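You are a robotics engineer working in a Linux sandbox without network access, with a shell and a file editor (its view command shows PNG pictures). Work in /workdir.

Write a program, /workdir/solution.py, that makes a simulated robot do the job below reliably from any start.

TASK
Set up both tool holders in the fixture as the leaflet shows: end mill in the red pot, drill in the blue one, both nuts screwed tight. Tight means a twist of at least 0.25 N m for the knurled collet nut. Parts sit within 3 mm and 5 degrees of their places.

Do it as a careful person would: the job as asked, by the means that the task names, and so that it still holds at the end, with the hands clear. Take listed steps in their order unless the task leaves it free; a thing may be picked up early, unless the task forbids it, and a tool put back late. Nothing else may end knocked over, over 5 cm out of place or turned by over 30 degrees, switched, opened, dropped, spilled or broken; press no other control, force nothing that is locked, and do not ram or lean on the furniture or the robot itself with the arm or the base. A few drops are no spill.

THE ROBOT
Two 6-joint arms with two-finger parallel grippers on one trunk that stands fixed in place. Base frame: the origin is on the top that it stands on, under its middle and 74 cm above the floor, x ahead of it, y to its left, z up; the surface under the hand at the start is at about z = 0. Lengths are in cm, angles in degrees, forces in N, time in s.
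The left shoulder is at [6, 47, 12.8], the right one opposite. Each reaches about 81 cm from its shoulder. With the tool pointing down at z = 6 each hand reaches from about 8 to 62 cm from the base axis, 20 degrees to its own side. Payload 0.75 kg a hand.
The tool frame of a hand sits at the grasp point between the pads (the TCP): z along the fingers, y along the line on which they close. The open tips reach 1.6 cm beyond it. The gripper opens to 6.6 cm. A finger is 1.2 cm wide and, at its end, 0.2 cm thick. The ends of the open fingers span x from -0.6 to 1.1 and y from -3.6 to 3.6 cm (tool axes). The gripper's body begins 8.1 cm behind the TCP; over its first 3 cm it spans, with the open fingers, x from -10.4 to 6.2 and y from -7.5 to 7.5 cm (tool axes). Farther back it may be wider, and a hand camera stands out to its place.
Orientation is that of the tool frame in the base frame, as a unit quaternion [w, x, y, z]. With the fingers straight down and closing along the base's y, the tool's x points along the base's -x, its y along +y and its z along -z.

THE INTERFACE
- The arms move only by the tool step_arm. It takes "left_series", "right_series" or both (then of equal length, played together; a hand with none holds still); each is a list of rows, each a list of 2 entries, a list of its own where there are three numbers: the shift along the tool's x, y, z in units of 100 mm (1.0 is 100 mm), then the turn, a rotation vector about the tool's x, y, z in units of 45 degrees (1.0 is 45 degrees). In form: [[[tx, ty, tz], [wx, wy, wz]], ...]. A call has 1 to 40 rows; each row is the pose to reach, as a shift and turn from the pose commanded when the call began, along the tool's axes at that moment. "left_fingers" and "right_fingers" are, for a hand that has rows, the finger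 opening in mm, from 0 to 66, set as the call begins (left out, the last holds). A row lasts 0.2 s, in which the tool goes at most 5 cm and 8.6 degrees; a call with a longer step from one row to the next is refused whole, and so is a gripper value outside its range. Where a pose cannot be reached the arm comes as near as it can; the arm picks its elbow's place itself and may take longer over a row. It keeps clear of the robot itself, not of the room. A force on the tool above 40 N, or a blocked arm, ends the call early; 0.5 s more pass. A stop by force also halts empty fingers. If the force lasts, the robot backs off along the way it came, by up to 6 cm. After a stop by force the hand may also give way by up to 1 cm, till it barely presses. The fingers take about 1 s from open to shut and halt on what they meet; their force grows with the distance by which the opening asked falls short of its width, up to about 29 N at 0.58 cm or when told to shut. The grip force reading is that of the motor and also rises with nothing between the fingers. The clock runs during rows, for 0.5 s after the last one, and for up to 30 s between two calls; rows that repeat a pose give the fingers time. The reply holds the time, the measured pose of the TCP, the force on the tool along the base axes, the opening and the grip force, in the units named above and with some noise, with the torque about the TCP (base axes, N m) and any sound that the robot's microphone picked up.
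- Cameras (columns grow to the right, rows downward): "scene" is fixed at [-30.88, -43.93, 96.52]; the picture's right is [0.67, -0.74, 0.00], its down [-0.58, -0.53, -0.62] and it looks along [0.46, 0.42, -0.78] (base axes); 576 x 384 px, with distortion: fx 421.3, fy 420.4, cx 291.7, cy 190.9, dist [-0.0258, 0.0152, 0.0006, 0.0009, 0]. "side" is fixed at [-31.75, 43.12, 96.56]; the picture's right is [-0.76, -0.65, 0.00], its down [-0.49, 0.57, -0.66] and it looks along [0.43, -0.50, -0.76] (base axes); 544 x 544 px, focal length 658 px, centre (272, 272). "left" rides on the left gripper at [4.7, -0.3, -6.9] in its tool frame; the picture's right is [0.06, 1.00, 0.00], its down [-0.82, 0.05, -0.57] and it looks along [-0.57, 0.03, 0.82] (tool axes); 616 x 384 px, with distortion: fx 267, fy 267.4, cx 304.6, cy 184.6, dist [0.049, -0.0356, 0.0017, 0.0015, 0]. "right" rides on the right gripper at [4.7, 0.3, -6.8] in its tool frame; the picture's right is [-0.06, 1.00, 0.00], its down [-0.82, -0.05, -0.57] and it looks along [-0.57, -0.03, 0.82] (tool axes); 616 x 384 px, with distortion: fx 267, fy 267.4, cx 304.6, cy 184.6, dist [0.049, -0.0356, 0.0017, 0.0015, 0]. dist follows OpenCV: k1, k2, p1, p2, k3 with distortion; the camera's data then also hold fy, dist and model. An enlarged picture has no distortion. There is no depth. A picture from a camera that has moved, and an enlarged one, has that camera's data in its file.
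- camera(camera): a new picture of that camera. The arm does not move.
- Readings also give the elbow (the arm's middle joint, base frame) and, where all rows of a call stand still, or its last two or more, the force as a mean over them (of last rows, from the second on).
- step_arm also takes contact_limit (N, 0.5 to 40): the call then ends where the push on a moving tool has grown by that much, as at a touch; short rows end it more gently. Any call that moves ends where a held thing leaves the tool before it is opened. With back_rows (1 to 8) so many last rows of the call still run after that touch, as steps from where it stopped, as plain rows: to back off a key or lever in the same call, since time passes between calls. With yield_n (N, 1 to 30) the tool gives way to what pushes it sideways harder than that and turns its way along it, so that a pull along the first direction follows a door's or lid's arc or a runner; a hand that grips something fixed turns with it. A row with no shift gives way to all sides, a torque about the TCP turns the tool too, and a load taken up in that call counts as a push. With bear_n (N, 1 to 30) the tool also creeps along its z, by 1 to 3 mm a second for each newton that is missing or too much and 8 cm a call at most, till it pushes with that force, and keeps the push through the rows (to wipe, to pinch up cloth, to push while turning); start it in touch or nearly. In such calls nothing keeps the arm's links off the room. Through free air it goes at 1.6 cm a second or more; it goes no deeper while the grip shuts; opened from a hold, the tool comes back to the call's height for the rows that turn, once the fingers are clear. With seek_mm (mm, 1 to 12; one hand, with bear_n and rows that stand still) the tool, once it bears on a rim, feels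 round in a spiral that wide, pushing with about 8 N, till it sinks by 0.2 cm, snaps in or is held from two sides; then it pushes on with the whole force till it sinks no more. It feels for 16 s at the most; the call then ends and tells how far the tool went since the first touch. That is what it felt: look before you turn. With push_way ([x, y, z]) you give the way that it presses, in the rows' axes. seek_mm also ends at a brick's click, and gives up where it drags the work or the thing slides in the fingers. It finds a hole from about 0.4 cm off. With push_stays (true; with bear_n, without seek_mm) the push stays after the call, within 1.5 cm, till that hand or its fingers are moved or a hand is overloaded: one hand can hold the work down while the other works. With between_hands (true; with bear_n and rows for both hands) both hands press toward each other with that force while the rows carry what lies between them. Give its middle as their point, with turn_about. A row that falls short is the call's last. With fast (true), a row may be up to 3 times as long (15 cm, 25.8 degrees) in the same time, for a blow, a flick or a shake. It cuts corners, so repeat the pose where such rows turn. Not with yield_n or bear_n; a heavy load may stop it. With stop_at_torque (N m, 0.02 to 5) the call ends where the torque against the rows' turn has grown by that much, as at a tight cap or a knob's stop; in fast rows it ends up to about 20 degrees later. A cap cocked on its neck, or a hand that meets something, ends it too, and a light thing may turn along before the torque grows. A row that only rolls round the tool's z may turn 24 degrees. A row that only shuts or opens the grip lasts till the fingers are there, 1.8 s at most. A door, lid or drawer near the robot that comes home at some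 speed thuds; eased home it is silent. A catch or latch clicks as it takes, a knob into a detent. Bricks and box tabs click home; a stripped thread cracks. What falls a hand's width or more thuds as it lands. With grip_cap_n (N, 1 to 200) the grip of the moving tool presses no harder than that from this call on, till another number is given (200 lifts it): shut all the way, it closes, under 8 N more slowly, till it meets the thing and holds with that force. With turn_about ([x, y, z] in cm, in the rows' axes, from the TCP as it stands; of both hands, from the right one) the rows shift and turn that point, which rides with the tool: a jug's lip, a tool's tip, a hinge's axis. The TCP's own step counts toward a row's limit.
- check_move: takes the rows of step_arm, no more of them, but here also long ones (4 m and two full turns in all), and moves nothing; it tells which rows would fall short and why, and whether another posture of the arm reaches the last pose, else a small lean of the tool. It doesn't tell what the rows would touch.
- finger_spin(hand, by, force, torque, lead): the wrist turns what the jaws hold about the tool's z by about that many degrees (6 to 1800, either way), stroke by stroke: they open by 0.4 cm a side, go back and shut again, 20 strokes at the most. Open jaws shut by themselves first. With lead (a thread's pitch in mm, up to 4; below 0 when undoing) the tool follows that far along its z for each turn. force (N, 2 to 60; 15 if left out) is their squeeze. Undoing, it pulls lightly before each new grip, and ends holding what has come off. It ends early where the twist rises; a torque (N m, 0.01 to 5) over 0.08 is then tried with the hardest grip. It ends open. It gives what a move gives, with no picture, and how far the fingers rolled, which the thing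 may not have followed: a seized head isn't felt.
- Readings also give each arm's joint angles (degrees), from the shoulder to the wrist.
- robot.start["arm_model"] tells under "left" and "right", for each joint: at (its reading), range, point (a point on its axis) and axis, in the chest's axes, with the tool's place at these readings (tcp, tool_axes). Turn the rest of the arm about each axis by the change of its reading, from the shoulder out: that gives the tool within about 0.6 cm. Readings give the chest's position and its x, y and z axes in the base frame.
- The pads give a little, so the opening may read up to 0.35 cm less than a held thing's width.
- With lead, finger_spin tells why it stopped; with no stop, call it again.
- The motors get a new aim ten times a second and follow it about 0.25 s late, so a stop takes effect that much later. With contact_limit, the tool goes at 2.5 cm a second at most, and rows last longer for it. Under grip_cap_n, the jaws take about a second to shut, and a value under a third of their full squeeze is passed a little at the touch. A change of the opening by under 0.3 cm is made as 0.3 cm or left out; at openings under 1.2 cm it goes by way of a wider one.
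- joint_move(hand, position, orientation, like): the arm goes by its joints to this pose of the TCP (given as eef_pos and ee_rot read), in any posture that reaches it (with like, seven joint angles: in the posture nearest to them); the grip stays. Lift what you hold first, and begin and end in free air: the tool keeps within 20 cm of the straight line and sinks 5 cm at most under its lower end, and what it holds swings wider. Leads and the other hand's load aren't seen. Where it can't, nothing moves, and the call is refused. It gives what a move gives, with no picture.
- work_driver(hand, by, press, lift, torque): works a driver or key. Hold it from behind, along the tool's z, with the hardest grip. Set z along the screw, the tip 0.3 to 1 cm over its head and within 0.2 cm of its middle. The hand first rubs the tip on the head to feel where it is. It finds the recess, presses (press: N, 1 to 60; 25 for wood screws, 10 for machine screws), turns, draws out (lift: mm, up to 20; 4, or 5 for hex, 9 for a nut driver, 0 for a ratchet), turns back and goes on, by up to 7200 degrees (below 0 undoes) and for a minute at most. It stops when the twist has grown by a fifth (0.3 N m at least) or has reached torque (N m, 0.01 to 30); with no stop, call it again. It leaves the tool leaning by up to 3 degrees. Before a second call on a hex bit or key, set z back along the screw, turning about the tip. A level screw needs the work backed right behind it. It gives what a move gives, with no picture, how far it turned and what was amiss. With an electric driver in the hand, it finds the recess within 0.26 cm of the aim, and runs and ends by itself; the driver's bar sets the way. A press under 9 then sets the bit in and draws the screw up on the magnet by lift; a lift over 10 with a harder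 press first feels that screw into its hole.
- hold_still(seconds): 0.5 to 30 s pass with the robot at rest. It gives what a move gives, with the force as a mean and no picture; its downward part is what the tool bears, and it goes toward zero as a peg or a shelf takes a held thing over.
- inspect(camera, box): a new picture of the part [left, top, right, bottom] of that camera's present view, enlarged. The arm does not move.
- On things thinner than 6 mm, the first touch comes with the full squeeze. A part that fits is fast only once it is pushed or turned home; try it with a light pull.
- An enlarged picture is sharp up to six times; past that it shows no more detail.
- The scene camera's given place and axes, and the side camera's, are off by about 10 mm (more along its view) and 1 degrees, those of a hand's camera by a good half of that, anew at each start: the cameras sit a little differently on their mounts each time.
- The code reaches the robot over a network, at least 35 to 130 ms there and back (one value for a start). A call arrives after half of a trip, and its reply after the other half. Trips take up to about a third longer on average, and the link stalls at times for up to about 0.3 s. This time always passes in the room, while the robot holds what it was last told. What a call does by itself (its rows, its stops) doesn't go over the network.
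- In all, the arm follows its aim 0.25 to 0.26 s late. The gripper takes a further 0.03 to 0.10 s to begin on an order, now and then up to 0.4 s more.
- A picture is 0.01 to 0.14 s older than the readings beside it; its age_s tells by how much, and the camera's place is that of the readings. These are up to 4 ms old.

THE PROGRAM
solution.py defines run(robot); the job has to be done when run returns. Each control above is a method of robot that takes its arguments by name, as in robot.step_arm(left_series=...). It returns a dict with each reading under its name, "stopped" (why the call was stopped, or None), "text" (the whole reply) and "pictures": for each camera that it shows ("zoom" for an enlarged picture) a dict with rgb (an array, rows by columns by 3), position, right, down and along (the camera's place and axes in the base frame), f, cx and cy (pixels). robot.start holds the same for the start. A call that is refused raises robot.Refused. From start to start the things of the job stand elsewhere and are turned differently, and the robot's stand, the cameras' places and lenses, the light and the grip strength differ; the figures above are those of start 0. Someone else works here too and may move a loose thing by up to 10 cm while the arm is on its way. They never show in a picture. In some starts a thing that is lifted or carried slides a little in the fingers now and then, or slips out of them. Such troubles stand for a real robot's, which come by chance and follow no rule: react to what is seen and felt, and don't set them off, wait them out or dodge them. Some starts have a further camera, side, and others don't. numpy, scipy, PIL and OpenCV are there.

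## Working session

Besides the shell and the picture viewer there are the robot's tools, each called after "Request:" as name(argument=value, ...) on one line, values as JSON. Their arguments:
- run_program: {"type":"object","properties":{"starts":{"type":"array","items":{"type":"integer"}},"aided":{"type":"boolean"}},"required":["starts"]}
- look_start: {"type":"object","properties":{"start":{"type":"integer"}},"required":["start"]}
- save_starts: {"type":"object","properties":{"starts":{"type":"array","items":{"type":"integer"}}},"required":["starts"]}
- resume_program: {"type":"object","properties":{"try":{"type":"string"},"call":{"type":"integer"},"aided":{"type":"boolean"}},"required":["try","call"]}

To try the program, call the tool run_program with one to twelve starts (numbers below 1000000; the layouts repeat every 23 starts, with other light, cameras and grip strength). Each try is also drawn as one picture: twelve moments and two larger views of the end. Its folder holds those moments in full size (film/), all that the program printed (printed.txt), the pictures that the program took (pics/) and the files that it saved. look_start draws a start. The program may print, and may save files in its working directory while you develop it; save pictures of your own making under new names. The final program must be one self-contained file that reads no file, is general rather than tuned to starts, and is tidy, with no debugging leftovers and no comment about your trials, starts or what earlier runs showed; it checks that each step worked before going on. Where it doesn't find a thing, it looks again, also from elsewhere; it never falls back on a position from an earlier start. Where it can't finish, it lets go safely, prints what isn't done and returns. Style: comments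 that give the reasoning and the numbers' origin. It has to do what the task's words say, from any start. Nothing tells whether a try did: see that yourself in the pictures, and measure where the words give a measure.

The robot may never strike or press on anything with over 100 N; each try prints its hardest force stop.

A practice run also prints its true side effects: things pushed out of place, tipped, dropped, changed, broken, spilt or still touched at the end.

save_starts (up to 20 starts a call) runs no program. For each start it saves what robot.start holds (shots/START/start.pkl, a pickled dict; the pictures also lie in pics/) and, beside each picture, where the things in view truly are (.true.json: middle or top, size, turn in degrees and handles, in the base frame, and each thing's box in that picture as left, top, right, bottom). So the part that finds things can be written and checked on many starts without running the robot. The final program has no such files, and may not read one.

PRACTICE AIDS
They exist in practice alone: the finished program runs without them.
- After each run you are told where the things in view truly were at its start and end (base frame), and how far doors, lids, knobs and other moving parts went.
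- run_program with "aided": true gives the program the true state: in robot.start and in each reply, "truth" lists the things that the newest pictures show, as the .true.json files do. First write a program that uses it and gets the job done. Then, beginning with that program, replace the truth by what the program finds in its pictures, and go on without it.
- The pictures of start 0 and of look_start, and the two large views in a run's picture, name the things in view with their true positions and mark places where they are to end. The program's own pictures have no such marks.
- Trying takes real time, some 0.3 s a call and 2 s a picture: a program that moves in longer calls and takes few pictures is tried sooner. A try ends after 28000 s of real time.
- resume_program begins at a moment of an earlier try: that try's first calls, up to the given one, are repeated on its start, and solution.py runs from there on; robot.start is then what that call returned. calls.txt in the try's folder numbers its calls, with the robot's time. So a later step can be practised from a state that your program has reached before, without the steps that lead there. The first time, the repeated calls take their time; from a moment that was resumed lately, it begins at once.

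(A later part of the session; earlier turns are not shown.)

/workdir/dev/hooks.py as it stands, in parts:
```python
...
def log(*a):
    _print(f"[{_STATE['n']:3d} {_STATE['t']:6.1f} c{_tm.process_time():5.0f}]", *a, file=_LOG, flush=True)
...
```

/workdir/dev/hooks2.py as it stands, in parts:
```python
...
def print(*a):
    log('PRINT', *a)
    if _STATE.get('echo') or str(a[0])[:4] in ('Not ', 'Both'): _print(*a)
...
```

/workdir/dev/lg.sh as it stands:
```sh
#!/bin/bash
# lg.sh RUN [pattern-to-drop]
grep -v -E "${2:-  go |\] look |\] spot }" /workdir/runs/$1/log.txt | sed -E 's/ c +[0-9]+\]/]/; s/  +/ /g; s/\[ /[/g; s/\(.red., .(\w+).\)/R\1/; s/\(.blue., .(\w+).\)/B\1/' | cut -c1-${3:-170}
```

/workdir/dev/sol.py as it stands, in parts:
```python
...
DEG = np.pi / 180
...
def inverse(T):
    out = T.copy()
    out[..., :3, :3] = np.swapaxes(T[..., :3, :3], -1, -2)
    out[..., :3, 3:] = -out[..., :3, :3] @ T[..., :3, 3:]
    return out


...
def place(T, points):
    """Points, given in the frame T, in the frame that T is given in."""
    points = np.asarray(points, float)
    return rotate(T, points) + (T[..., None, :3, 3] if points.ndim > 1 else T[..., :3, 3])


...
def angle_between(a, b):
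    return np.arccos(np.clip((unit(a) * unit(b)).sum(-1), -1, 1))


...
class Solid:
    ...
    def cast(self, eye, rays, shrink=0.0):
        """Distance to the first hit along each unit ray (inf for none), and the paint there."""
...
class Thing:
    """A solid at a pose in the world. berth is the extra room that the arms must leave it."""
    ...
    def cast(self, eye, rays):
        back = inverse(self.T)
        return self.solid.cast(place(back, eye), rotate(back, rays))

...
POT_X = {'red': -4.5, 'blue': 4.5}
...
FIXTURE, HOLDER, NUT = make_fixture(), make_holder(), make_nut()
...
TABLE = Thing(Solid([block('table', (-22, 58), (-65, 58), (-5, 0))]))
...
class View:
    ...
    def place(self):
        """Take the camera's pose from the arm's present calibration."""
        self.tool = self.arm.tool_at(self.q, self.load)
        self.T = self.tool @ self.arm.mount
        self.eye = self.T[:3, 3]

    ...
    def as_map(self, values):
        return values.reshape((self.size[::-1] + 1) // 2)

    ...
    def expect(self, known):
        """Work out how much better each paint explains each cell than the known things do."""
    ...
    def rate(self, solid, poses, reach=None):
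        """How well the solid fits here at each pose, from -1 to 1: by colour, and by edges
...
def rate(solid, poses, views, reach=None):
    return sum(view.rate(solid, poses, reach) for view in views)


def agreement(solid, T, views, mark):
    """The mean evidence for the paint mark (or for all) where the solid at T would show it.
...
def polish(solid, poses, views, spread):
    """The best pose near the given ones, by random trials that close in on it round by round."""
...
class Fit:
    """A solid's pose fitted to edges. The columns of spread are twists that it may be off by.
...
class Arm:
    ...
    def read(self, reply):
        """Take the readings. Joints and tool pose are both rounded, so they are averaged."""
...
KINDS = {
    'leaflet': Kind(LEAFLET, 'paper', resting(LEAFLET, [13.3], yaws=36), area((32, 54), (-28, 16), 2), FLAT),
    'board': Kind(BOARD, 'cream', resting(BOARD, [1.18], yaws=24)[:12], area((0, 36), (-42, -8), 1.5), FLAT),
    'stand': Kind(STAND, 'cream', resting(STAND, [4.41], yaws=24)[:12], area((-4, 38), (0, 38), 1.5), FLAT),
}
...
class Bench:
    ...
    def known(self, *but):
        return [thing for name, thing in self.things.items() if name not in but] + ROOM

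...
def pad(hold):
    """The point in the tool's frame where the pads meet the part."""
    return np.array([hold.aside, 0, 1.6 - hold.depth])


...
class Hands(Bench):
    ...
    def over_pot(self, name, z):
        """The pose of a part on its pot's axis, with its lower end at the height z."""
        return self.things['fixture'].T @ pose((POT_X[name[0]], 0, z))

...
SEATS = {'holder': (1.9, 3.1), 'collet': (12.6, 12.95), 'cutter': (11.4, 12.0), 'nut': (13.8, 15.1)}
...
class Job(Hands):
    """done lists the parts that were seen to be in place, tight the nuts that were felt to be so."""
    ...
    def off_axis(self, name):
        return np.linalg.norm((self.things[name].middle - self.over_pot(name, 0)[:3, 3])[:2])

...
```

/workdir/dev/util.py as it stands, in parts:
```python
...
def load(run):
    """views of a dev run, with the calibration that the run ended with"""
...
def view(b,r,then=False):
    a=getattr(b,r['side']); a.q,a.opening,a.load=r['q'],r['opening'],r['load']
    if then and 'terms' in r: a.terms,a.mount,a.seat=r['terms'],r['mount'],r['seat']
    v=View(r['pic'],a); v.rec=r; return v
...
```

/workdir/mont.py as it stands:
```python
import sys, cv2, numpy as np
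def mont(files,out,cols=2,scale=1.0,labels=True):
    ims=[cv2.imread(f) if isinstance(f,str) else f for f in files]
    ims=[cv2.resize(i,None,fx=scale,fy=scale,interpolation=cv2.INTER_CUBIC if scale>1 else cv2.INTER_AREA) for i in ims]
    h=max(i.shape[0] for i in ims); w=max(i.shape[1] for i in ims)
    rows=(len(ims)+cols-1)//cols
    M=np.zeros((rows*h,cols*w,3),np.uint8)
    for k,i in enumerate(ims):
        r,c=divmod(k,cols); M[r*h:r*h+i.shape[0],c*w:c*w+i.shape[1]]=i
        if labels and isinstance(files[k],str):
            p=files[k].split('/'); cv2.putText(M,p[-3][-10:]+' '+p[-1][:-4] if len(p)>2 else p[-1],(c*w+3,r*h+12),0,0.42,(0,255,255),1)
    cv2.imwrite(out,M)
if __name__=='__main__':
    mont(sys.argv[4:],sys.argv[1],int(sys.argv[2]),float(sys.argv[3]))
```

View /workdir/v/a.png

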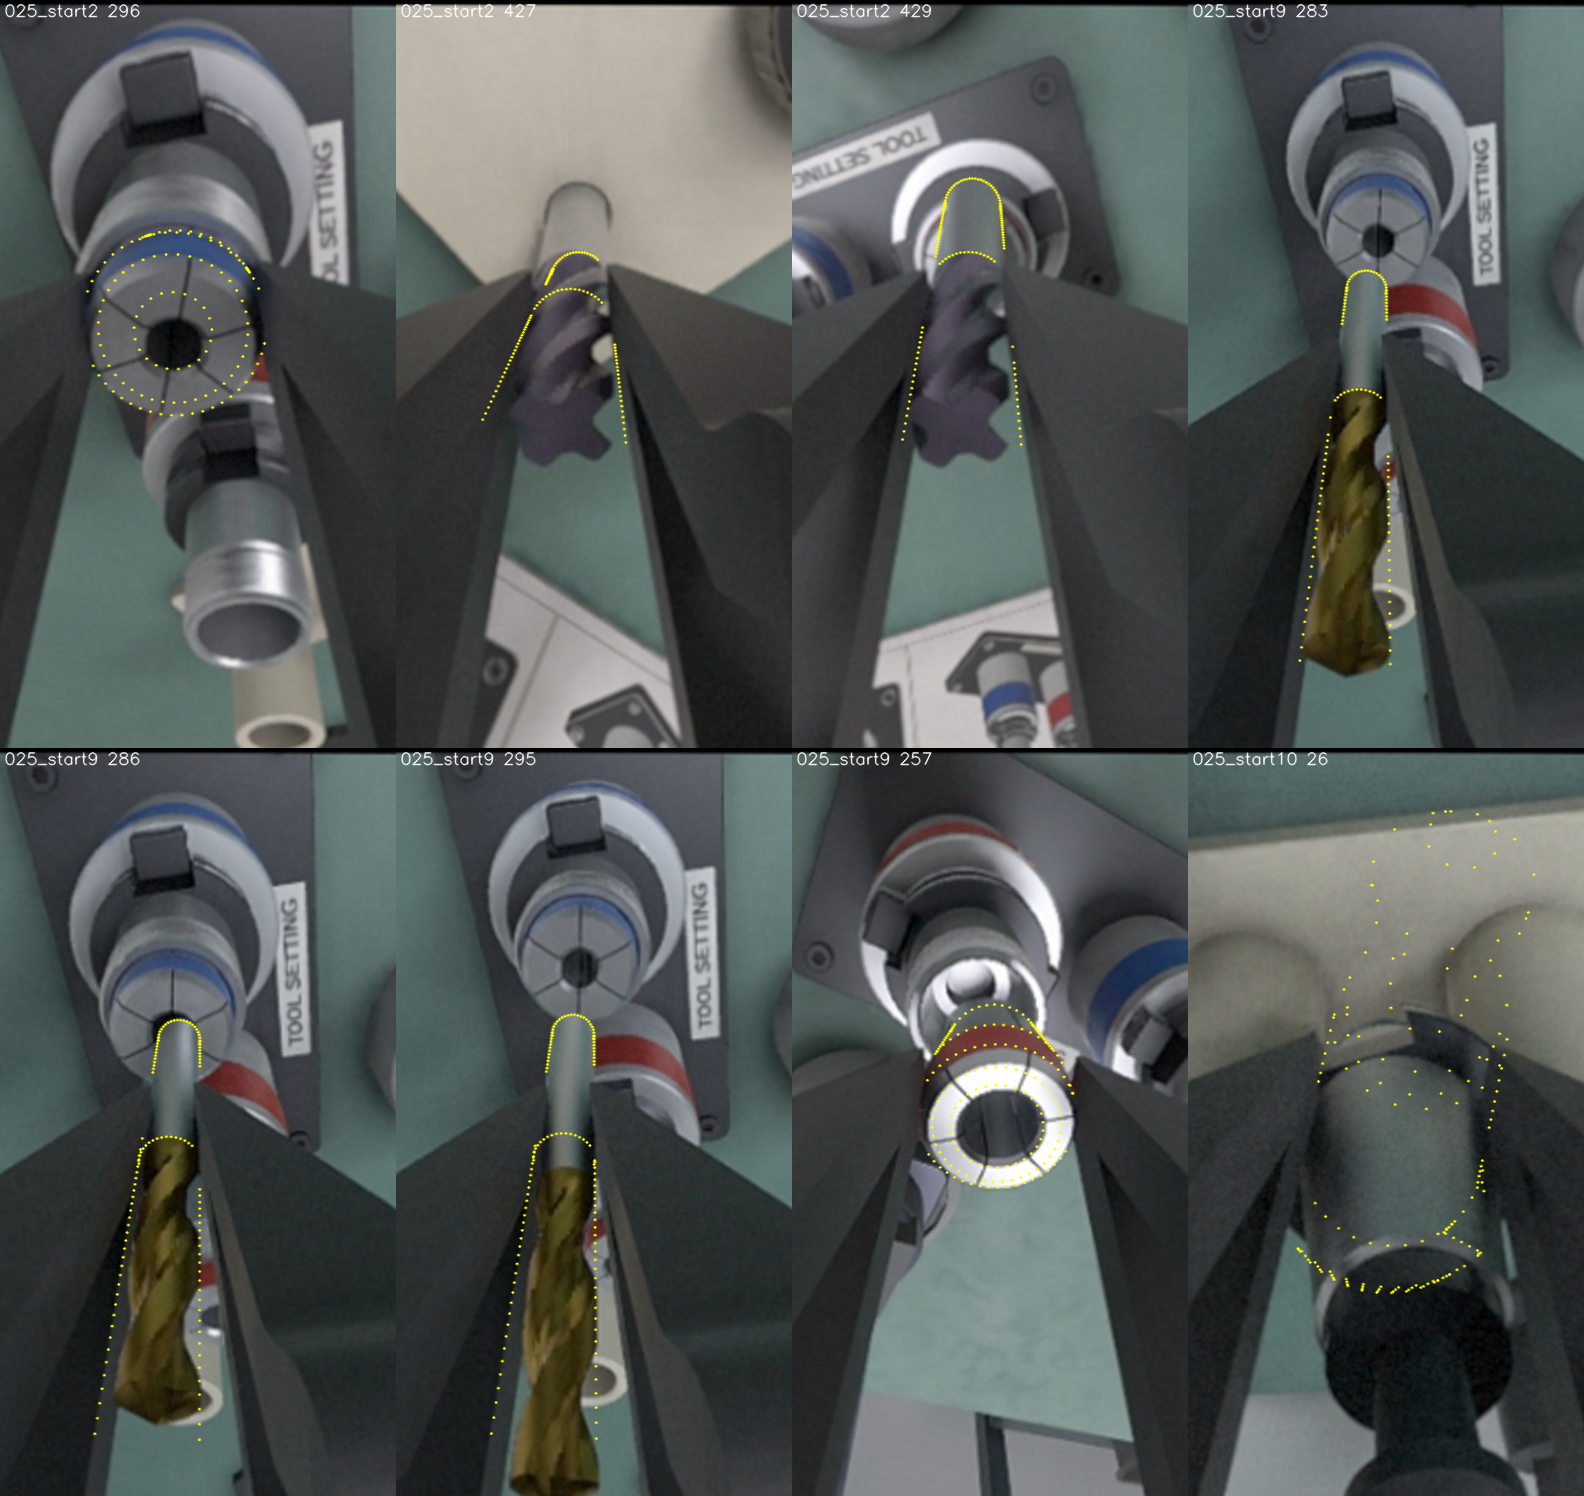

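```bash
cd /workdir; bash dev/lg.sh 025_start6 "\] spot |\] find" 210 | awk -F'[][ ]+' '$2>=44 && $2<=50 || $2>=78 && $2<=81' | head -30; bash dev/lg.sh 025_start9 "\] spot |\] find" 210 | awk -F'[][ ]+' '$2>=281 && $2<=292'
```

```text
[44 134.7] look 17 left tcp [11.73 15.26 12.82] q [-69. 8. 104. -18. 88. 30.] anch True (0.94, 102, 0.05)
[44 134.7] measure foot [-7.67 0.18 3.18] slant -70.2 side -1.2 | [9.47 8.25 8.99] tilt 64.8 w 4.52 TRUE d [-0.33 -0.05 0.17] tilt 65
[45 141.0] go l v 15 tcp [16.46 -11.18 19.24] err [0.07 -0.17 -0.25] dq [-0.08 0.54 -0.99 0.62 -0.16 -0.25] F [-3. 4. -4.] M 0.29
[46 141.0] look 18 left tcp [16.64 -11.09 19.21] q [-62. 58. 27. -69. 98. -94.] anch True (0.72, 191, 0.15)
[46 141.0] measure foot [-7.64 0.19 3.04] slant -70.6 side -1.3 | [16.49 -11.18 10.98] tilt 1.1 w 4.52 TRUE d [-0.57 -0.21 -0.03] tilt 1
[47 143.7] go l v 5 tcp [16.31 -11.17 19.08] err [-0.02 -0.14 -0.34] dq [-0.07 1.04 -1.27 -0.21 0.22 -0.75] F [8. -14. -8.] M 0.07
[48 143.7] look 19 left tcp [16.39 -11.18 19.15] q [-62. 59. 27. -70. 98. -94.] anch True (0.78, 203, 0.02)
[48 143.7] measure foot [-7.64 0.19 3.03] slant -70.6 side -1.3 | [16.04 -11.23 10.93] tilt 0.5 w 4.52 TRUE d [-0.58 -0.13 -0.08] tilt 1
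[48 143.7] settle 0.09 miss [-0.01 0.09 0.27] n 0
[49 149.9] go l v 2 tcp [16.16 -10.97 13.71] err [-0.23 0.21 -1.51] dq [-0.11 0.2 2.58 0.17 -0.4 1.12] F [2. -1. -2.] M -0.25
[49 149.9] lower 3.93 short -1.51 tcp [16.16 -10.97 13.71] F [2.2, -1.2, -2.2]
[50 152.2] go l v 3 tcp [16.17 -11.04 11.17] err [0.01 -0.07 0.06] dq [-0. -0.17 0.25 -0.09 -0.32 0.5 ] F [-2. 3. -1.] M 0.01
[50 152.2] lower 2.60 short 0.06 tcp [16.17 -11.04 11.17] F [-1.6, 2.7, -0.6]
[78 208.7] look 26 right tcp [16.51 -10.91 21.22] q [74. 4. 89. -2. 90. 39.] anch True (0.84, 294, 0.07)
[78 208.7] inspect Bholder True [-0.01 0.1 1.95] tilt 0.9 yaw -0 (0.7, 437, 0.07) ag 9.00 TRUE foot 1.9 off 0.5 tilt 0 yaw 0 fix [15.5, -6.8] -90.0
[78 208.7] CHECKPOINT red_holder call 78
[78 208.7] choose Rholder True left (8.2, 4.6, 1.0) open 6.6 foot [8.06 0. 3.4 ] slant 70.0 side 0.0
[79 216.1] go r v 20.0 tcp [41.32 -43.36 30.88] err [-0.1 0.12 0.1 ] dq [0.21 -0.32 0.2 0. -0.16 0.12] F [0. 0. -6.] M -0.05
[79 216.1] PRINT no clear way for the left arm
[80 238.0] go l v 20 tcp [31.52 25.44 19.97] err [-0.15 0.07 0.17] dq [0.04 -0.47 0.22 -0.03 0.08 -0.22] F [7. -1. 3.] M -0.12
[81 238.0] look 27 left tcp [31.57 25.41 20.01] q [-22. -1. 103. -33. 89. -10.] anch True (0.76, 158, 0.19)
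[81 238.0] choose Rholder True left (8.2, 4.6, 1.0) open 6.6 foot [-7.36 0. 3.4 ] slant -70.0 side 0.0
[81 238.0] PRINT no clear way for the left arm
[81 238.0] choose Rholder True left (8.2, 4.6, 1.0) open 6.6 foot [-7.36 0. 3.4 ] slant -70.0 side 0.0
[81 238.0] PRINT no clear way for the left arm
[81 238.0] choose Rholder True left (8.2, 4.6, 0.6) open 6.6 foot [-6.75 0. 5.1 ] slant -60.0 side 0.0
[81 238.0] PRINT no clear way for the left arm
[81 238.0] choose Rholder True left (8.2, 4.6, 1.0) open 6.6 foot [8.06 0. 3.4 ] slant 70.0 side 0.0
[81 238.0] PRINT no clear way for the left arm
[81 238.0] choose Rholder True left (8.2, 4.6, 0.6) open 6.6 foot [-6.75 0. 5.1 ] slant -60.0 side 0.0
[281 835.4] look 89 right tcp [24.21 -30.3 8.36] q [43. -13. 133. -1. 61. -1.] anch False (0.52, 23, 0.12)
[281 835.4] measure foot [0.26 -0.02 4.59] slant -0.8 side 0.4 | [24.04 -30.5 3.78] tilt 0.8 w 0.66 TRUE d [-0.09 -0.08 0.13] tilt 0
[282 840.9] go r v 15 tcp [13.3 -8.46 23.38] err [0.2 -0.25 1. ] dq [-0.39 -1.26 -0.26 0.1 0.21 -0.36] F [1. 5. 4.] M 0.0
[283 840.9] look 90 right tcp [13.31 -8.46 23.31] q [80. 7. 81. -0. 93. -2.] anch True (0.88, 232, 0.04)
[283 840.9] measure foot [0.28 -0.01 4.53] slant -1.0 side 0.2 | [13.28 -8.71 18.79] tilt 1.4 w 0.66 TRUE d [-0.07 0.11 0.02] tilt 1
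[284 843.3] nudge go by [0. 0. 0. 0.54 -0.31 0. ] way [-1. -1. 1. 1. -1. -1.] tcp [13.07 -8.28 23.29]
[284 843.3] settle 0.10 miss [0.09 -0.05 0.03] n 1
[285 846.1] go r v 3 tcp [12.99 -8.17 20.49] err [-0.07 0.11 -0.54] dq [0.13 0.71 0.1 0. -0.09 0.17] F [1. 4. 5.] M 0.03
[285 846.1] lower 2.26 short -0.54 tcp [12.99 -8.17 20.49] F [1.2, 3.6, 5.2]
[286 846.1] look 91 right tcp [13.02 -8.19 20.44] q [80. 7. 85. 0. 88. -2.] anch True (0.85, 199, 0.01)
[286 846.1] measure foot [0.46 0.03 4. ] slant -3.2 side -0.0 | [12.88 -8.64 16.44] tilt 3.5 MOVED w 0.66 TRUE d [-0.04 0.38 -0.53] tilt 1
[287 849.7] go r v 5 tcp [13.07 -7.83 20.59] err [-0.08 0.01 0.12] dq [0.09 -0.2 0.03 0.05 -0.11 0.12] F [-1. -12. -5.] M 0.03
[288 849.7] look 92 right tcp [13.06 -7.83 20.58] q [80. 10. 81. -1. 92. -1.] anch True (0.84, 200, 0.02)
[288 849.7] measure foot [0.49 0.04 3.96] slant -3.3 side -0.1 | [12.97 -8.52 16.65] tilt 0.3 w 0.66 TRUE d [0.04 0.44 -0.65] tilt 3
[289 852.1] nudge go by [0. 0. 0. -0.23 0. 0. ] way [1. 1. -1. -0. 1. 1.] tcp [13.04 -7.78 20.62]
[290 853.3] nudge go by [0. 0. 0. -0.3 0.11 0. ] way [1. 1. -1. -1. 0. 1.] tcp [13.22 -7.82 20.63]
[291 854.5] nudge go by [0.13 0. 0. 0. 0.1 0.12] way [1. 1. -1. -1. 0. 1.] tcp [13.13 -7.79 20.63]
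[291 854.5] settle 0.06 miss [-0. -0.06 -0.05] n 3
[292 857.4] go r v 2 tcp [13.13 -7.49 19.97] err [0. 0.3 1.34] dq [0.2 -1.2 -0.99 -0.24 -0.14 0.23] F [2. 8. 27.] M -0.01
[292 857.4] lower 1.99 short 1.34 tcp [13.13 -7.49 19.97] F [2.1, 8.3, 26.9]
[292 857.4] PRINT the drill did not go in
```

```bash
cd /workdir/dev; cat > t41.py <<'E'
# unchanged test on consecutive in-hand pictures
from util import *
import re
def structure(v):
    g=np.log(v.smooth.mean(-1)+10)
    gx,gy=(cv2.Sobel(g,cv2.CV_32F,*o)/8 for o in ((1,0),(0,1)))
    n=gx*gx+gy*gy+0.02**2
    return np.dstack([(gx*gx-gy*gy)/n,2*gx*gy/n])
def shift(v0,v1,solid,local):
    th=Thing(solid,local); d=v1.as_map(th.cast(np.zeros(3),v1.rays)[0])
    m=cv2.resize(((d<v1.cover)&(v1.cover>99)|(d<v1.cover-0.5)).astype(np.float32),tuple(v1.size),interpolation=0)
    a,b=structure(v0)*m[...,None],structure(v1)*m[...,None]
    R=12
    s=cv2.matchTemplate(np.pad(b,((R,R),(3,3),(0,0))),a,cv2.TM_CCORR)/np.sqrt((a*a).sum()*(b*b).sum())
    k=np.unravel_index(s.argmax(),s.shape)
    far=np.abs(np.arange(-R,R+1))>=3
    return k[0]-R,k[1]-3,s[R,3],s.max(),s[far].max()
for run in sys.argv[1:]:
    if not os.path.exists(f'/workdir/runs/{run}/rec.pkl'): continue
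    b,R=load(run); ns={int(m.group(1)):m.group(2) for m in re.finditer(r'\[ *(\d+) [^\]]*\] measure (.*)',open(f'/workdir/runs/{run}/log.txt').read())}
    prev=None; cnt=0
    for k,r in enumerate(R['views']):
        if k<2: continue
        if r['n'] in ns and r.get('held'):
            nm=list(r['held'])[0]; v=view(b,r,True)
            if prev and prev[0]==nm and abs(prev[1].opening-v.opening)<0.3 and cnt<14:
                out=shift(prev[1],v,KINDS[nm].solid,inverse(v.arm.mount)@prev[2])
                g0,g1=prev[2],r['held'][nm]; mid=KINDS[nm].solid.middle
                print(run[-7:],r['n'],nm[0][0]+nm[1],'shift %d %d  zero %.2f max %.2f far %.2f'%out,'| est moved %.2f %.1f'%(np.linalg.norm(place(g1,mid)-place(g0,mid)),angle_between(g0[:3,2],g1[:3,2])/DEG),'MOVED' if 'MOVED' in ns[r['n']] else '')
                cnt+=1
            if not prev or prev[0]!=nm: cnt=0
            prev=(nm,v,r['held'][nm])
        elif 'after' in r and not r.get('held'): prev=None
E
python3 t41.py 025_start0 025_start2 025_start9 025_start8 | cut -c1-120
```

```text
_start0 37 bholder shift 0 0  zero 0.52 max 0.52 far 0.29 | est moved 0.01 0.1 
_start0 55 bholder shift 0 0  zero 0.48 max 0.48 far 0.26 | est moved 0.02 0.1 
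_start0 57 bholder shift 0 0  zero 0.75 max 0.75 far 0.35 | est moved 0.02 0.2 
_start0 61 bholder shift 0 0  zero 0.66 max 0.66 far 0.33 | est moved 0.02 0.1 
_start0 109 rholder shift 0 -1  zero 0.42 max 0.42 far 0.29 | est moved 0.05 0.5 
_start0 111 rholder shift 0 0  zero 0.81 max 0.81 far 0.52 | est moved 0.01 0.1 
_start0 114 rholder shift 0 0  zero 0.77 max 0.77 far 0.51 | est moved 0.02 0.2 
_start0 157 bcollet shift 0 0  zero 0.61 max 0.61 far 0.24 | est moved 0.04 0.3 
_start0 159 bcollet shift 0 0  zero 0.81 max 0.81 far 0.24 | est moved 0.01 0.1 
_start0 163 bcollet shift 0 0  zero 0.72 max 0.72 far 0.27 | est moved 0.27 2.0 MOVED
_start0 252 rcollet shift 0 0  zero 0.57 max 0.57 far 0.27 | est moved 0.02 0.1 
_start0 254 rcollet shift 0 0  zero 0.71 max 0.71 far 0.25 | est moved 0.01 0.0 
_start0 259 rcollet shift 0 0  zero 0.67 max 0.67 far 0.26 | est moved 0.06 0.2 
_start0 276 rcollet shift 0 0  zero 0.52 max 0.52 far 0.20 | est moved 0.04 0.3 
_start0 278 rcollet shift 0 0  zero 0.72 max 0.72 far 0.25 | est moved 0.02 0.5 
_start0 281 rcollet shift 0 0  zero 0.66 max 0.66 far 0.31 | est moved 0.19 2.1 
_start0 297 rcutter shift 0 0  zero 0.61 max 0.61 far 0.35 | est moved 0.10 0.3 
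_start0 299 rcutter shift 0 0  zero 0.75 max 0.75 far 0.39 | est moved 0.04 0.1 
_start0 303 rcutter shift 0 0  zero 0.68 max 0.68 far 0.36 | est moved 0.07 1.2 
_start0 318 rnut shift 0 0  zero 0.44 max 0.44 far 0.19 | est moved 0.02 0.4 
_start0 320 rnut shift 0 0  zero 0.31 max 0.31 far 0.14 | est moved 0.04 0.9 
_start0 324 rnut shift 0 0  zero 0.35 max 0.35 far 0.17 | est moved 0.01 0.1 
_start2 142 bholder shift -1 0  zero 0.34 max 0.36 far 0.23 | est moved 0.07 0.4 
_start2 145 bholder shift 0 0  zero 0.66 max 0.66 far 0.34 | est moved 0.01 0.0 
_start2 149 bholder shift 0 0  zero 0.55 max 0.55 far 0.31 | est moved 0.02 0.1 
_start2 151 bholder shift 0 0  zero 0.70 max 0.70 far 0.35 | est moved 0.01 0.0 
_start2 154 bholder shift 0 0  zero 0.56 max 0.56 far 0.33 | est moved 0.03 0.2 
_start2 156 bholder shift 0 0  zero 0.58 max 0.58 far 0.32 | est moved 0.05 0.1 
_start2 158 bholder shift 0 0  zero 0.70 max 0.70 far 0.34 | est moved 0.01 0.0 
_start2 166 bholder shift 0 0  zero 0.43 max 0.43 far 0.26 | est moved 0.03 0.2 
_start2 190 bholder shift -4 -1  zero 0.27 max 0.38 far 0.38 | est moved 0.24 0.7 
_start2 193 bholder shift 0 0  zero 0.70 max 0.70 far 0.35 | est moved 0.02 0.3 
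_start2 238 rholder shift 0 0  zero 0.52 max 0.52 far 0.34 | est moved 0.04 0.3 
_start2 240 rholder shift 0 0  zero 0.83 max 0.83 far 0.37 | est moved 0.01 0.0 
_start2 245 rholder shift 1 0  zero 0.55 max 0.64 far 0.40 | est moved 0.02 0.2 MOVED
_start2 290 bcollet shift 0 0  zero 0.69 max 0.69 far 0.32 | est moved 0.02 0.1 
_start2 292 bcollet shift 0 0  zero 0.88 max 0.88 far 0.37 | est moved 0.02 0.0 
_start2 296 bcollet shift 0 0  zero 0.77 max 0.77 far 0.36 | est moved 0.23 17.7 MOVED
_start2 299 bcollet shift 0 0  zero 0.79 max 0.79 far 0.38 | est moved 0.01 0.5 
_start2 301 bcollet shift 0 0  zero 0.73 max 0.73 far 0.34 | est moved 0.23 18.1 MOVED
_start2 303 bcollet shift 0 0  zero 0.70 max 0.70 far 0.31 | est moved 0.01 0.2 
_start2 305 bcollet shift 0 0  zero 0.88 max 0.88 far 0.36 | est moved 0.02 0.2 
_start2 308 bcollet shift 0 0  zero 0.79 max 0.79 far 0.35 | est moved 0.01 0.2 
_start2 325 bcollet shift 0 0  zero 0.86 max 0.86 far 0.35 | est moved 0.00 0.0 
_start2 327 bcollet shift 0 0  zero 0.89 max 0.89 far 0.34 | est moved 0.02 0.2 
_start2 331 bcollet shift 0 0  zero 0.78 max 0.78 far 0.35 | est moved 0.19 3.6 
_start2 403 rcollet shift 0 0  zero 0.60 max 0.60 far 0.32 | est moved 0.01 0.2 
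_start2 406 rcollet shift 0 0  zero 0.76 max 0.76 far 0.33 | est moved 0.05 0.1 
_start2 409 rcollet shift 0 0  zero 0.77 max 0.77 far 0.34 | est moved 0.08 1.1 MOVED
_start2 429 rcutter shift 1 0  zero 0.58 max 0.58 far 0.39 | est moved 1.07 13.6 MOVED
_start2 431 rcutter shift 0 0  zero 0.67 max 0.67 far 0.33 | est moved 0.09 0.4 
_start2 433 rcutter shift 0 0  zero 0.85 max 0.85 far 0.37 | est moved 0.05 0.2 
_start2 439 rcutter shift 0 0  zero 0.64 max 0.64 far 0.36 | est moved 0.02 0.9 
_start2 455 rnut shift 0 0  zero 0.52 max 0.52 far 0.27 | est moved 0.04 0.4 
_start2 457 rnut shift 0 0  zero 0.38 max 0.38 far 0.19 | est moved 0.03 1.0 
_start2 461 rnut shift 1 0  zero 0.31 max 0.33 far 0.30 | est moved 0.04 0.4 
_start9 40 bholder shift 0 0  zero 0.55 max 0.55 far 0.28 | est moved 0.04 0.3 
_start9 57 bholder shift 0 0  zero 0.58 max 0.58 far 0.33 | est moved 0.00 0.1 
_start9 59 bholder shift 0 0  zero 0.88 max 0.88 far 0.47 | est moved 0.00 0.0 
_start9 63 bholder shift 0 0  zero 0.79 max 0.79 far 0.42 | est moved 0.02 0.2 
_start9 99 rholder shift 0 0  zero 0.62 max 0.62 far 0.38 | est moved 0.01 0.1 
_start9 115 rholder shift 0 0  zero 0.54 max 0.54 far 0.27 | est moved 0.01 0.0 
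_start9 118 rholder shift 0 0  zero 0.77 max 0.77 far 0.41 | est moved 0.03 0.2 
_start9 161 bcollet shift 0 0  zero 0.70 max 0.70 far 0.25 | est moved 0.02 0.1 
_start9 163 bcollet shift 0 0  zero 0.83 max 0.83 far 0.26 | est moved 0.01 0.1 
_start9 167 bcollet shift 0 0  zero 0.72 max 0.72 far 0.26 | est moved 0.03 0.4 
_start9 186 bcollet shift 0 0  zero 0.61 max 0.61 far 0.24 | est moved 0.03 0.5 
_start9 188 bcollet shift 0 0  zero 0.81 max 0.81 far 0.28 | est moved 0.03 0.4 
_start9 192 bcollet shift 0 0  zero 0.71 max 0.71 far 0.30 | est moved 0.03 0.8 
_start9 211 bcollet shift 0 0  zero 0.75 max 0.75 far 0.28 | est moved 0.07 1.7 
_start9 213 bcollet shift 0 0  zero 0.81 max 0.81 far 0.28 | est moved 0.02 0.6 
_start9 215 bcollet shift 0 0  zero 0.81 max 0.81 far 0.26 | est moved 0.08 1.2 MOVED
_start9 219 bcollet shift 0 0  zero 0.69 max 0.69 far 0.24 | est moved 0.04 0.1 
_start9 235 rcollet shift 0 0  zero 0.64 max 0.64 far 0.22 | est moved 0.00 0.4 
_start9 237 rcollet shift 0 0  zero 0.88 max 0.88 far 0.29 | est moved 0.01 0.1 
_start9 241 rcollet shift 0 0  zero 0.69 max 0.69 far 0.24 | est moved 0.02 0.3 
_start9 259 rcollet shift 0 0  zero 0.57 max 0.57 far 0.25 | est moved 0.04 0.2 
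_start9 261 rcollet shift 0 0  zero 0.81 max 0.81 far 0.25 | est moved 0.05 0.1 
_start9 267 rcollet shift 0 0  zero 0.66 max 0.66 far 0.32 | est moved 0.04 1.8 
_start9 283 bcutter shift 0 0  zero 0.52 max 0.52 far 0.38 | est moved 0.07 0.3 
_start9 286 bcutter shift 0 0  zero 0.75 max 0.75 far 0.47 | est moved 0.62 2.2 MOVED
_start9 288 bcutter shift 0 0  zero 0.78 max 0.78 far 0.49 | est moved 0.05 0.1 
_start9 295 bcutter shift -2 0  zero 0.30 max 0.30 far 0.29 | est moved 0.06 0.8 
_start9 297 bcutter shift 0 0  zero 0.83 max 0.83 far 0.56 | est moved 0.08 0.4 
_start9 299 bcutter shift 0 0  zero 0.82 max 0.82 far 0.52 | est moved 0.47 7.4 MOVED
_start9 301 bcutter shift 0 0  zero 0.80 max 0.80 far 0.50 | est moved 0.11 0.9 MOVED
_start9 303 bcutter shift 0 0  zero 0.84 max 0.84 far 0.50 | est moved 0.04 0.8 
_start9 309 bcutter shift 7 0  zero 0.30 max 0.32 far 0.32 | est moved 0.23 5.4 MOVED
_start9 311 bcutter shift 0 0  zero 0.90 max 0.90 far 0.61 | est moved 0.06 0.3 
_start9 313 bcutter shift 0 0  zero 0.90 max 0.90 far 0.61 | est moved 0.01 0.0 
_start9 315 bcutter shift 0 0  zero 0.91 max 0.91 far 0.60 | est moved 0.00 0.0 
_start9 317 bcutter shift 0 0  zero 0.93 max 0.93 far 0.60 | est moved 0.00 0.1 
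_start9 319 bcutter shift 0 0  zero 0.93 max 0.93 far 0.60 | est moved 0.01 0.0 
_start8 42 rholder shift 0 0  zero 0.38 max 0.38 far 0.26 | est moved 0.03 0.0 
_start8 45 rholder shift 0 0  zero 0.64 max 0.64 far 0.27 | est moved 0.00 0.1 
_start8 49 rholder shift 0 0  zero 0.63 max 0.63 far 0.26 | est moved 0.01 0.1 
_start8 52 rholder shift 0 0  zero 0.63 max 0.63 far 0.25 | est moved 0.00 0.0 
_start8 56 rholder shift 0 0  zero 0.62 max 0.62 far 0.26 | est moved 0.01 0.0 
_start8 58 rholder shift 0 0  zero 0.68 max 0.68 far 0.26 | est moved 0.00 0.0 
_start8 62 rholder shift 0 0  zero 0.55 max 0.55 far 0.23 | est moved 0.02 0.2 
_start8 64 rholder shift 0 0  zero 0.71 max 0.71 far 0.25 | est moved 0.00 0.1 
_start8 68 rholder shift 0 0  zero 0.34 max 0.34 far 0.26 | est moved 0.14 0.5 
_start8 86 rholder shift -12 0  zero 0.16 max 0.19 far 0.19 | est moved 0.62 5.2 MOVED
_start8 89 rholder shift 0 0  zero 0.65 max 0.65 far 0.34 | est moved 0.01 0.2 
_start8 93 rholder shift 0 0  zero 0.55 max 0.55 far 0.35 | est moved 0.03 0.1 
_start8 95 rholder shift 0 0  zero 0.70 max 0.70 far 0.35 | est moved 0.00 0.2 
_start8 99 rholder shift 0 0  zero 0.21 max 0.21 far 0.20 | est moved 0.67 0.9 MOVED
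_start8 102 rholder shift 0 0  zero 0.67 max 0.67 far 0.33 | est moved 0.04 0.6 
_start8 122 rholder shift 0 0  zero 0.44 max 0.44 far 0.21 | est moved 0.00 0.1 
_start8 139 rholder shift 0 0  zero 0.39 max 0.39 far 0.18 | est moved 0.04 0.0 
_start8 141 rholder shift 0 0  zero 0.65 max 0.65 far 0.26 | est moved 0.01 0.0 
_start8 145 rholder shift 0 0  zero 0.62 max 0.62 far 0.27 | est moved 0.02 0.1 
_start8 147 rholder shift 0 0  zero 0.66 max 0.66 far 0.28 | est moved 0.00 0.0 
_start8 151 rholder shift 0 0  zero 0.59 max 0.59 far 0.29 | est moved 0.01 0.1 
_start8 153 rholder shift 0 0  zero 0.66 max 0.66 far 0.27 | est moved 0.00 0.0 
_start8 157 rholder shift 0 0  zero 0.64 max 0.64 far 0.28 | est moved 0.01 0.0 
_start8 159 rholder shift 0 0  zero 0.68 max 0.68 far 0.28 | est moved 0.00 0.0 
_start8 163 rholder shift 0 0  zero 0.39 max 0.39 far 0.19 | est moved 0.02 0.4 
_start8 180 rholder shift 0 0  zero 0.17 max 0.17 far 0.17 | est moved 0.52 1.6 MOVED
_start8 182 rholder shift 0 0  zero 0.70 max 0.70 far 0.30 | est moved 0.03 0.0 
_start8 186 rholder shift 0 0  zero 0.55 max 0.55 far 0.28 | est moved 0.02 0.1 
_start8 188 rholder shift 0 0  zero 0.70 max 0.70 far 0.31 | est moved 0.00 0.0 
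_start8 192 rholder shift 0 0  zero 0.62 max 0.62 far 0.32 | est moved 0.03 0.1 
_start8 194 rholder shift 0 0  zero 0.68 max 0.68 far 0.30 | est moved 0.01 0.0 
_start8 200 rholder shift 0 0  zero 0.61 max 0.61 far 0.31 | est moved 0.01 0.1 
_start8 202 rholder shift 0 0  zero 0.69 max 0.69 far 0.29 | est moved 0.00 0.0 
_start8 206 rholder shift 0 0  zero 0.42 max 0.42 far 0.23 | est moved 0.01 0.1 
_start8 223 rholder shift 0 0  zero 0.35 max 0.35 far 0.21 | est moved 0.05 1.8 MOVED
_start8 226 rholder shift 0 0  zero 0.59 max 0.59 far 0.33 | est moved 0.03 0.4 
_start8 230 rholder shift 0 0  zero 0.37 max 0.37 far 0.25 | est moved 0.05 0.5 
_start8 232 rholder shift 0 0  zero 0.67 max 0.67 far 0.28 | est moved 0.00 0.1 
_start8 234 rholder shift 0 0  zero 0.39 max 0.39 far 0.19 | est moved 0.03 0.7 
_start8 247 bholder shift 4 0  zero 0.20 max 0.22 far 0.22 | est moved 0.07 3.4 MOVED
_start8 281 bholder shift 0 0  zero 0.31 max 0.31 far 0.22 | est moved 0.07 0.5 
_start8 284 bholder shift 0 0  zero 0.61 max 0.61 far 0.26 | est moved 0.00 0.0 
_start8 288 bholder shift 0 0  zero 0.58 max 0.58 far 0.26 | est moved 0.01 0.1 
_start8 290 bholder shift 0 0  zero 0.67 max 0.67 far 0.26 | est moved 0.00 0.0 
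_start8 296 bholder shift 0 0  zero 0.62 max 0.62 far 0.28 | est moved 0.02 0.1 
_start8 298 bholder shift 0 0  zero 0.68 max 0.68 far 0.28 | est moved 0.00 0.1 
_start8 302 bholder shift 0 0  zero 0.62 max 0.62 far 0.28 | est moved 0.02 0.1 
_start8 304 bholder shift 0 0  zero 0.69 max 0.69 far 0.28 | est moved 0.00 0.1 
_start8 308 bholder shift 0 0  zero 0.40 max 0.40 far 0.22 | est moved 0.02 0.1 
_start8 310 bholder shift 0 0  zero 0.74 max 0.74 far 0.33 | est moved 0.00 0.0 
_start8 312 bholder shift 0 0  zero 0.73 max 0.73 far 0.32 | est moved 0.01 0.0 
_start8 314 bholder shift 0 0  zero 0.73 max 0.73 far 0.33 | est moved 0.00 0.0 
_start8 316 bholder shift 0 0  zero 0.73 max 0.73 far 0.33 | est moved 0.00 0.0 
_start8 318 bholder shift 0 0  zero 0.71 max 0.71 far 0.31 | est moved 0.00 0.0 
```

```bash
cd /workdir/dev; cat > t42.py <<'E'
from util import *
import re
for run in sys.argv[1:]:
    txt=open(f'/workdir/runs/{run}/log.txt').read()
    b,R=load(run)
    for m in re.finditer(r"\[ *(\d+) [^\]]*\] inspect \('(\w+)', '(\w+)'\)",txt):
        n,col,part=int(m.group(1)),m.group(2),m.group(3)
        if part=='holder': continue
        k=[i for i,r in enumerate(R['views']) if r['n']==n][0]
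        h=Job(b.left.robot); h.things={a:Thing(FIXTURE if a=='fixture' else KINDS[a].solid,T) for a,T in R['views'][k]['after'].items()}
        views=[view(b,R['views'][j],True) for j in (k-1,k)]
        out=[]
        order=['collet','cutter','nut']
        names=[(col,part)]+[(c,p) for c in POT_X for p in order if (c,p) not in h.things or h.off_axis((c,p))>4]
        for name in names[:4]:
            solid,(lo,hi)=KINDS[name].solid,SEATS[name[1]]
            others=h.known(name)
            for v in views: v.place(); v.expect([TABLE]+others)
            poses=np.array([h.over_pot(name,z) for z in np.arange(lo-.3,hi+2.5,.1)]); spread=np.diag([0.15, 0.15, 0.1, 0.03, 0.03, 0.06])
            g,sc=polish(solid, poses[np.argsort(-rate(solid, poses, views, 5))[:4]], views, spread)
            f=Fit(solid,g,views,others,spread,(4,2,2))
            out.append(f"{name[0][0]}{name[1][:3]} s{f.support:.2f} a{agreement(solid,f.T,views,KINDS[name].mark):5.2f} r{sc:5.2f} z{f.T[2,3]:.1f}")
        print(run[-6:],' | '.join(out))
E
python3 t42.py 025_start0 025_start2 025_start9 025_start6
```

```text
start0 bcol s0.60 a 0.15 r 0.72 z12.6 | rcol s0.53 a-0.92 r 0.24 z12.2 | rcut s0.38 a-0.67 r-0.32 z10.7 | rnut s0.29 a-0.63 r-0.20 z13.4
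start0 rcol s0.46 a 0.15 r 0.55 z12.7 | rcut s0.39 a-0.79 r-0.21 z11.7 | rnut s0.26 a-0.57 r-0.20 z13.2 | bcol s0.54 a-0.11 r 0.19 z12.7
start0 rcol s0.54 a 0.10 r 0.57 z12.8 | rcut s0.35 a-0.79 r-0.20 z11.6 | rnut s0.31 a-0.50 r-0.30 z13.4 | bcol s0.54 a 0.07 r 0.31 z12.6
start0 rcut s0.66 a 0.23 r 0.71 z11.6 | rnut s0.29 a-0.72 r-0.52 z14.0 | bcol s0.59 a 0.05 r 0.20 z12.4 | bcut s1.00 a-0.36 r 0.06 z14.6
start0 rnut s0.82 a 0.56 r 1.44 z14.5 | bcol s0.56 a 0.22 r 0.43 z12.4 | bcut s0.50 a-0.96 r-0.26 z11.0 | bnut s0.38 a-0.50 r-0.12 z13.3
start0 rnut s0.75 a 0.66 r 1.47 z13.9 | bcol s0.59 a 0.16 r 0.31 z12.7 | bcut s0.62 a-0.98 r-0.20 z11.3 | bnut s0.42 a-0.37 r-0.10 z13.7
start2 bcol s0.45 a 0.15 r 0.57 z12.9 | rcol s0.56 a-0.95 r 0.19 z11.9 | rcut s0.38 a-0.93 r-0.54 z10.9 | rnut s0.39 a-0.74 r-0.68 z13.3
start2 bcol s0.58 a 0.13 r 0.61 z12.6 | rcol s0.49 a-0.96 r 0.02 z11.9 | rcut s0.39 a-0.95 r-0.39 z12.0 | rnut s0.31 a-0.94 r-0.49 z17.3
start2 rcol s0.54 a 0.19 r 0.71 z12.4 | rcut s0.29 a-0.82 r-0.27 z11.4 | rnut s0.37 a-0.54 r-0.43 z13.5 | bcol s0.60 a-0.22 r 0.31 z12.9
start2 rcut s0.77 a 0.45 r 0.91 z11.4 | rnut s0.39 a-0.68 r-0.56 z13.1 | bcol s0.52 a-0.02 r 0.55 z12.6 | bcut s0.72 a-0.99 r-0.05 z11.4
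start2 rnut s0.74 a 0.64 r 1.39 z14.4 | bcol s0.52 a 0.22 r 0.41 z12.4 | bcut s0.38 a-0.99 r-0.22 z11.6 | bnut s0.49 a-0.68 r-0.02 z13.4
start9 bcol s0.58 a 0.15 r 0.61 z12.8 | rcol s0.62 a-0.95 r 0.23 z11.9 | rcut s0.46 a-0.86 r-0.63 z11.0 | rnut s0.34 a-0.59 r-0.56 z13.1
start9 bcol s0.55 a 0.05 r 0.66 z12.8 | rcol s0.61 a-0.95 r 0.27 z12.1 | rcut s0.42 a-0.81 r-0.49 z11.1 | rnut s0.35 a-0.67 r-0.66 z13.4
start9 bcol s0.61 a 0.21 r 0.74 z12.7 | rcol s0.69 a-0.92 r 0.11 z11.9 | rcut s0.27 a-0.81 r-0.61 z10.6 | rnut s0.37 a-0.68 r-0.73 z13.2
start9 rcol s0.57 a 0.18 r 0.74 z12.5 | rcut s0.25 a-0.92 r-0.26 z11.6 | rnut s0.25 a-0.58 r-0.42 z13.0 | bcut s0.31 a-0.99 r-0.19 z11.8
start9 rcol s0.60 a 0.17 r 0.81 z12.6 | rcut s0.20 a-0.83 r-0.27 z11.6 | rnut s0.27 a-0.91 r-0.68 z13.2 | bcut s0.40 a-0.98 r-0.30 z11.6
start6 bcol s0.50 a 0.10 r 0.61 z12.8 | rcol s0.30 a-0.96 r-0.93 z15.6 | rcut s0.41 a-0.99 r-0.76 z11.2 | rnut s0.22 a-0.97 r-1.12 z16.5
start6 bcol s0.56 a 0.10 r 0.65 z12.6 | rcol s0.23 a-0.98 r-0.94 z15.2 | rcut s0.18 a-0.99 r-1.03 z14.3 | rnut s0.31 a-0.94 r-1.08 z17.3
```

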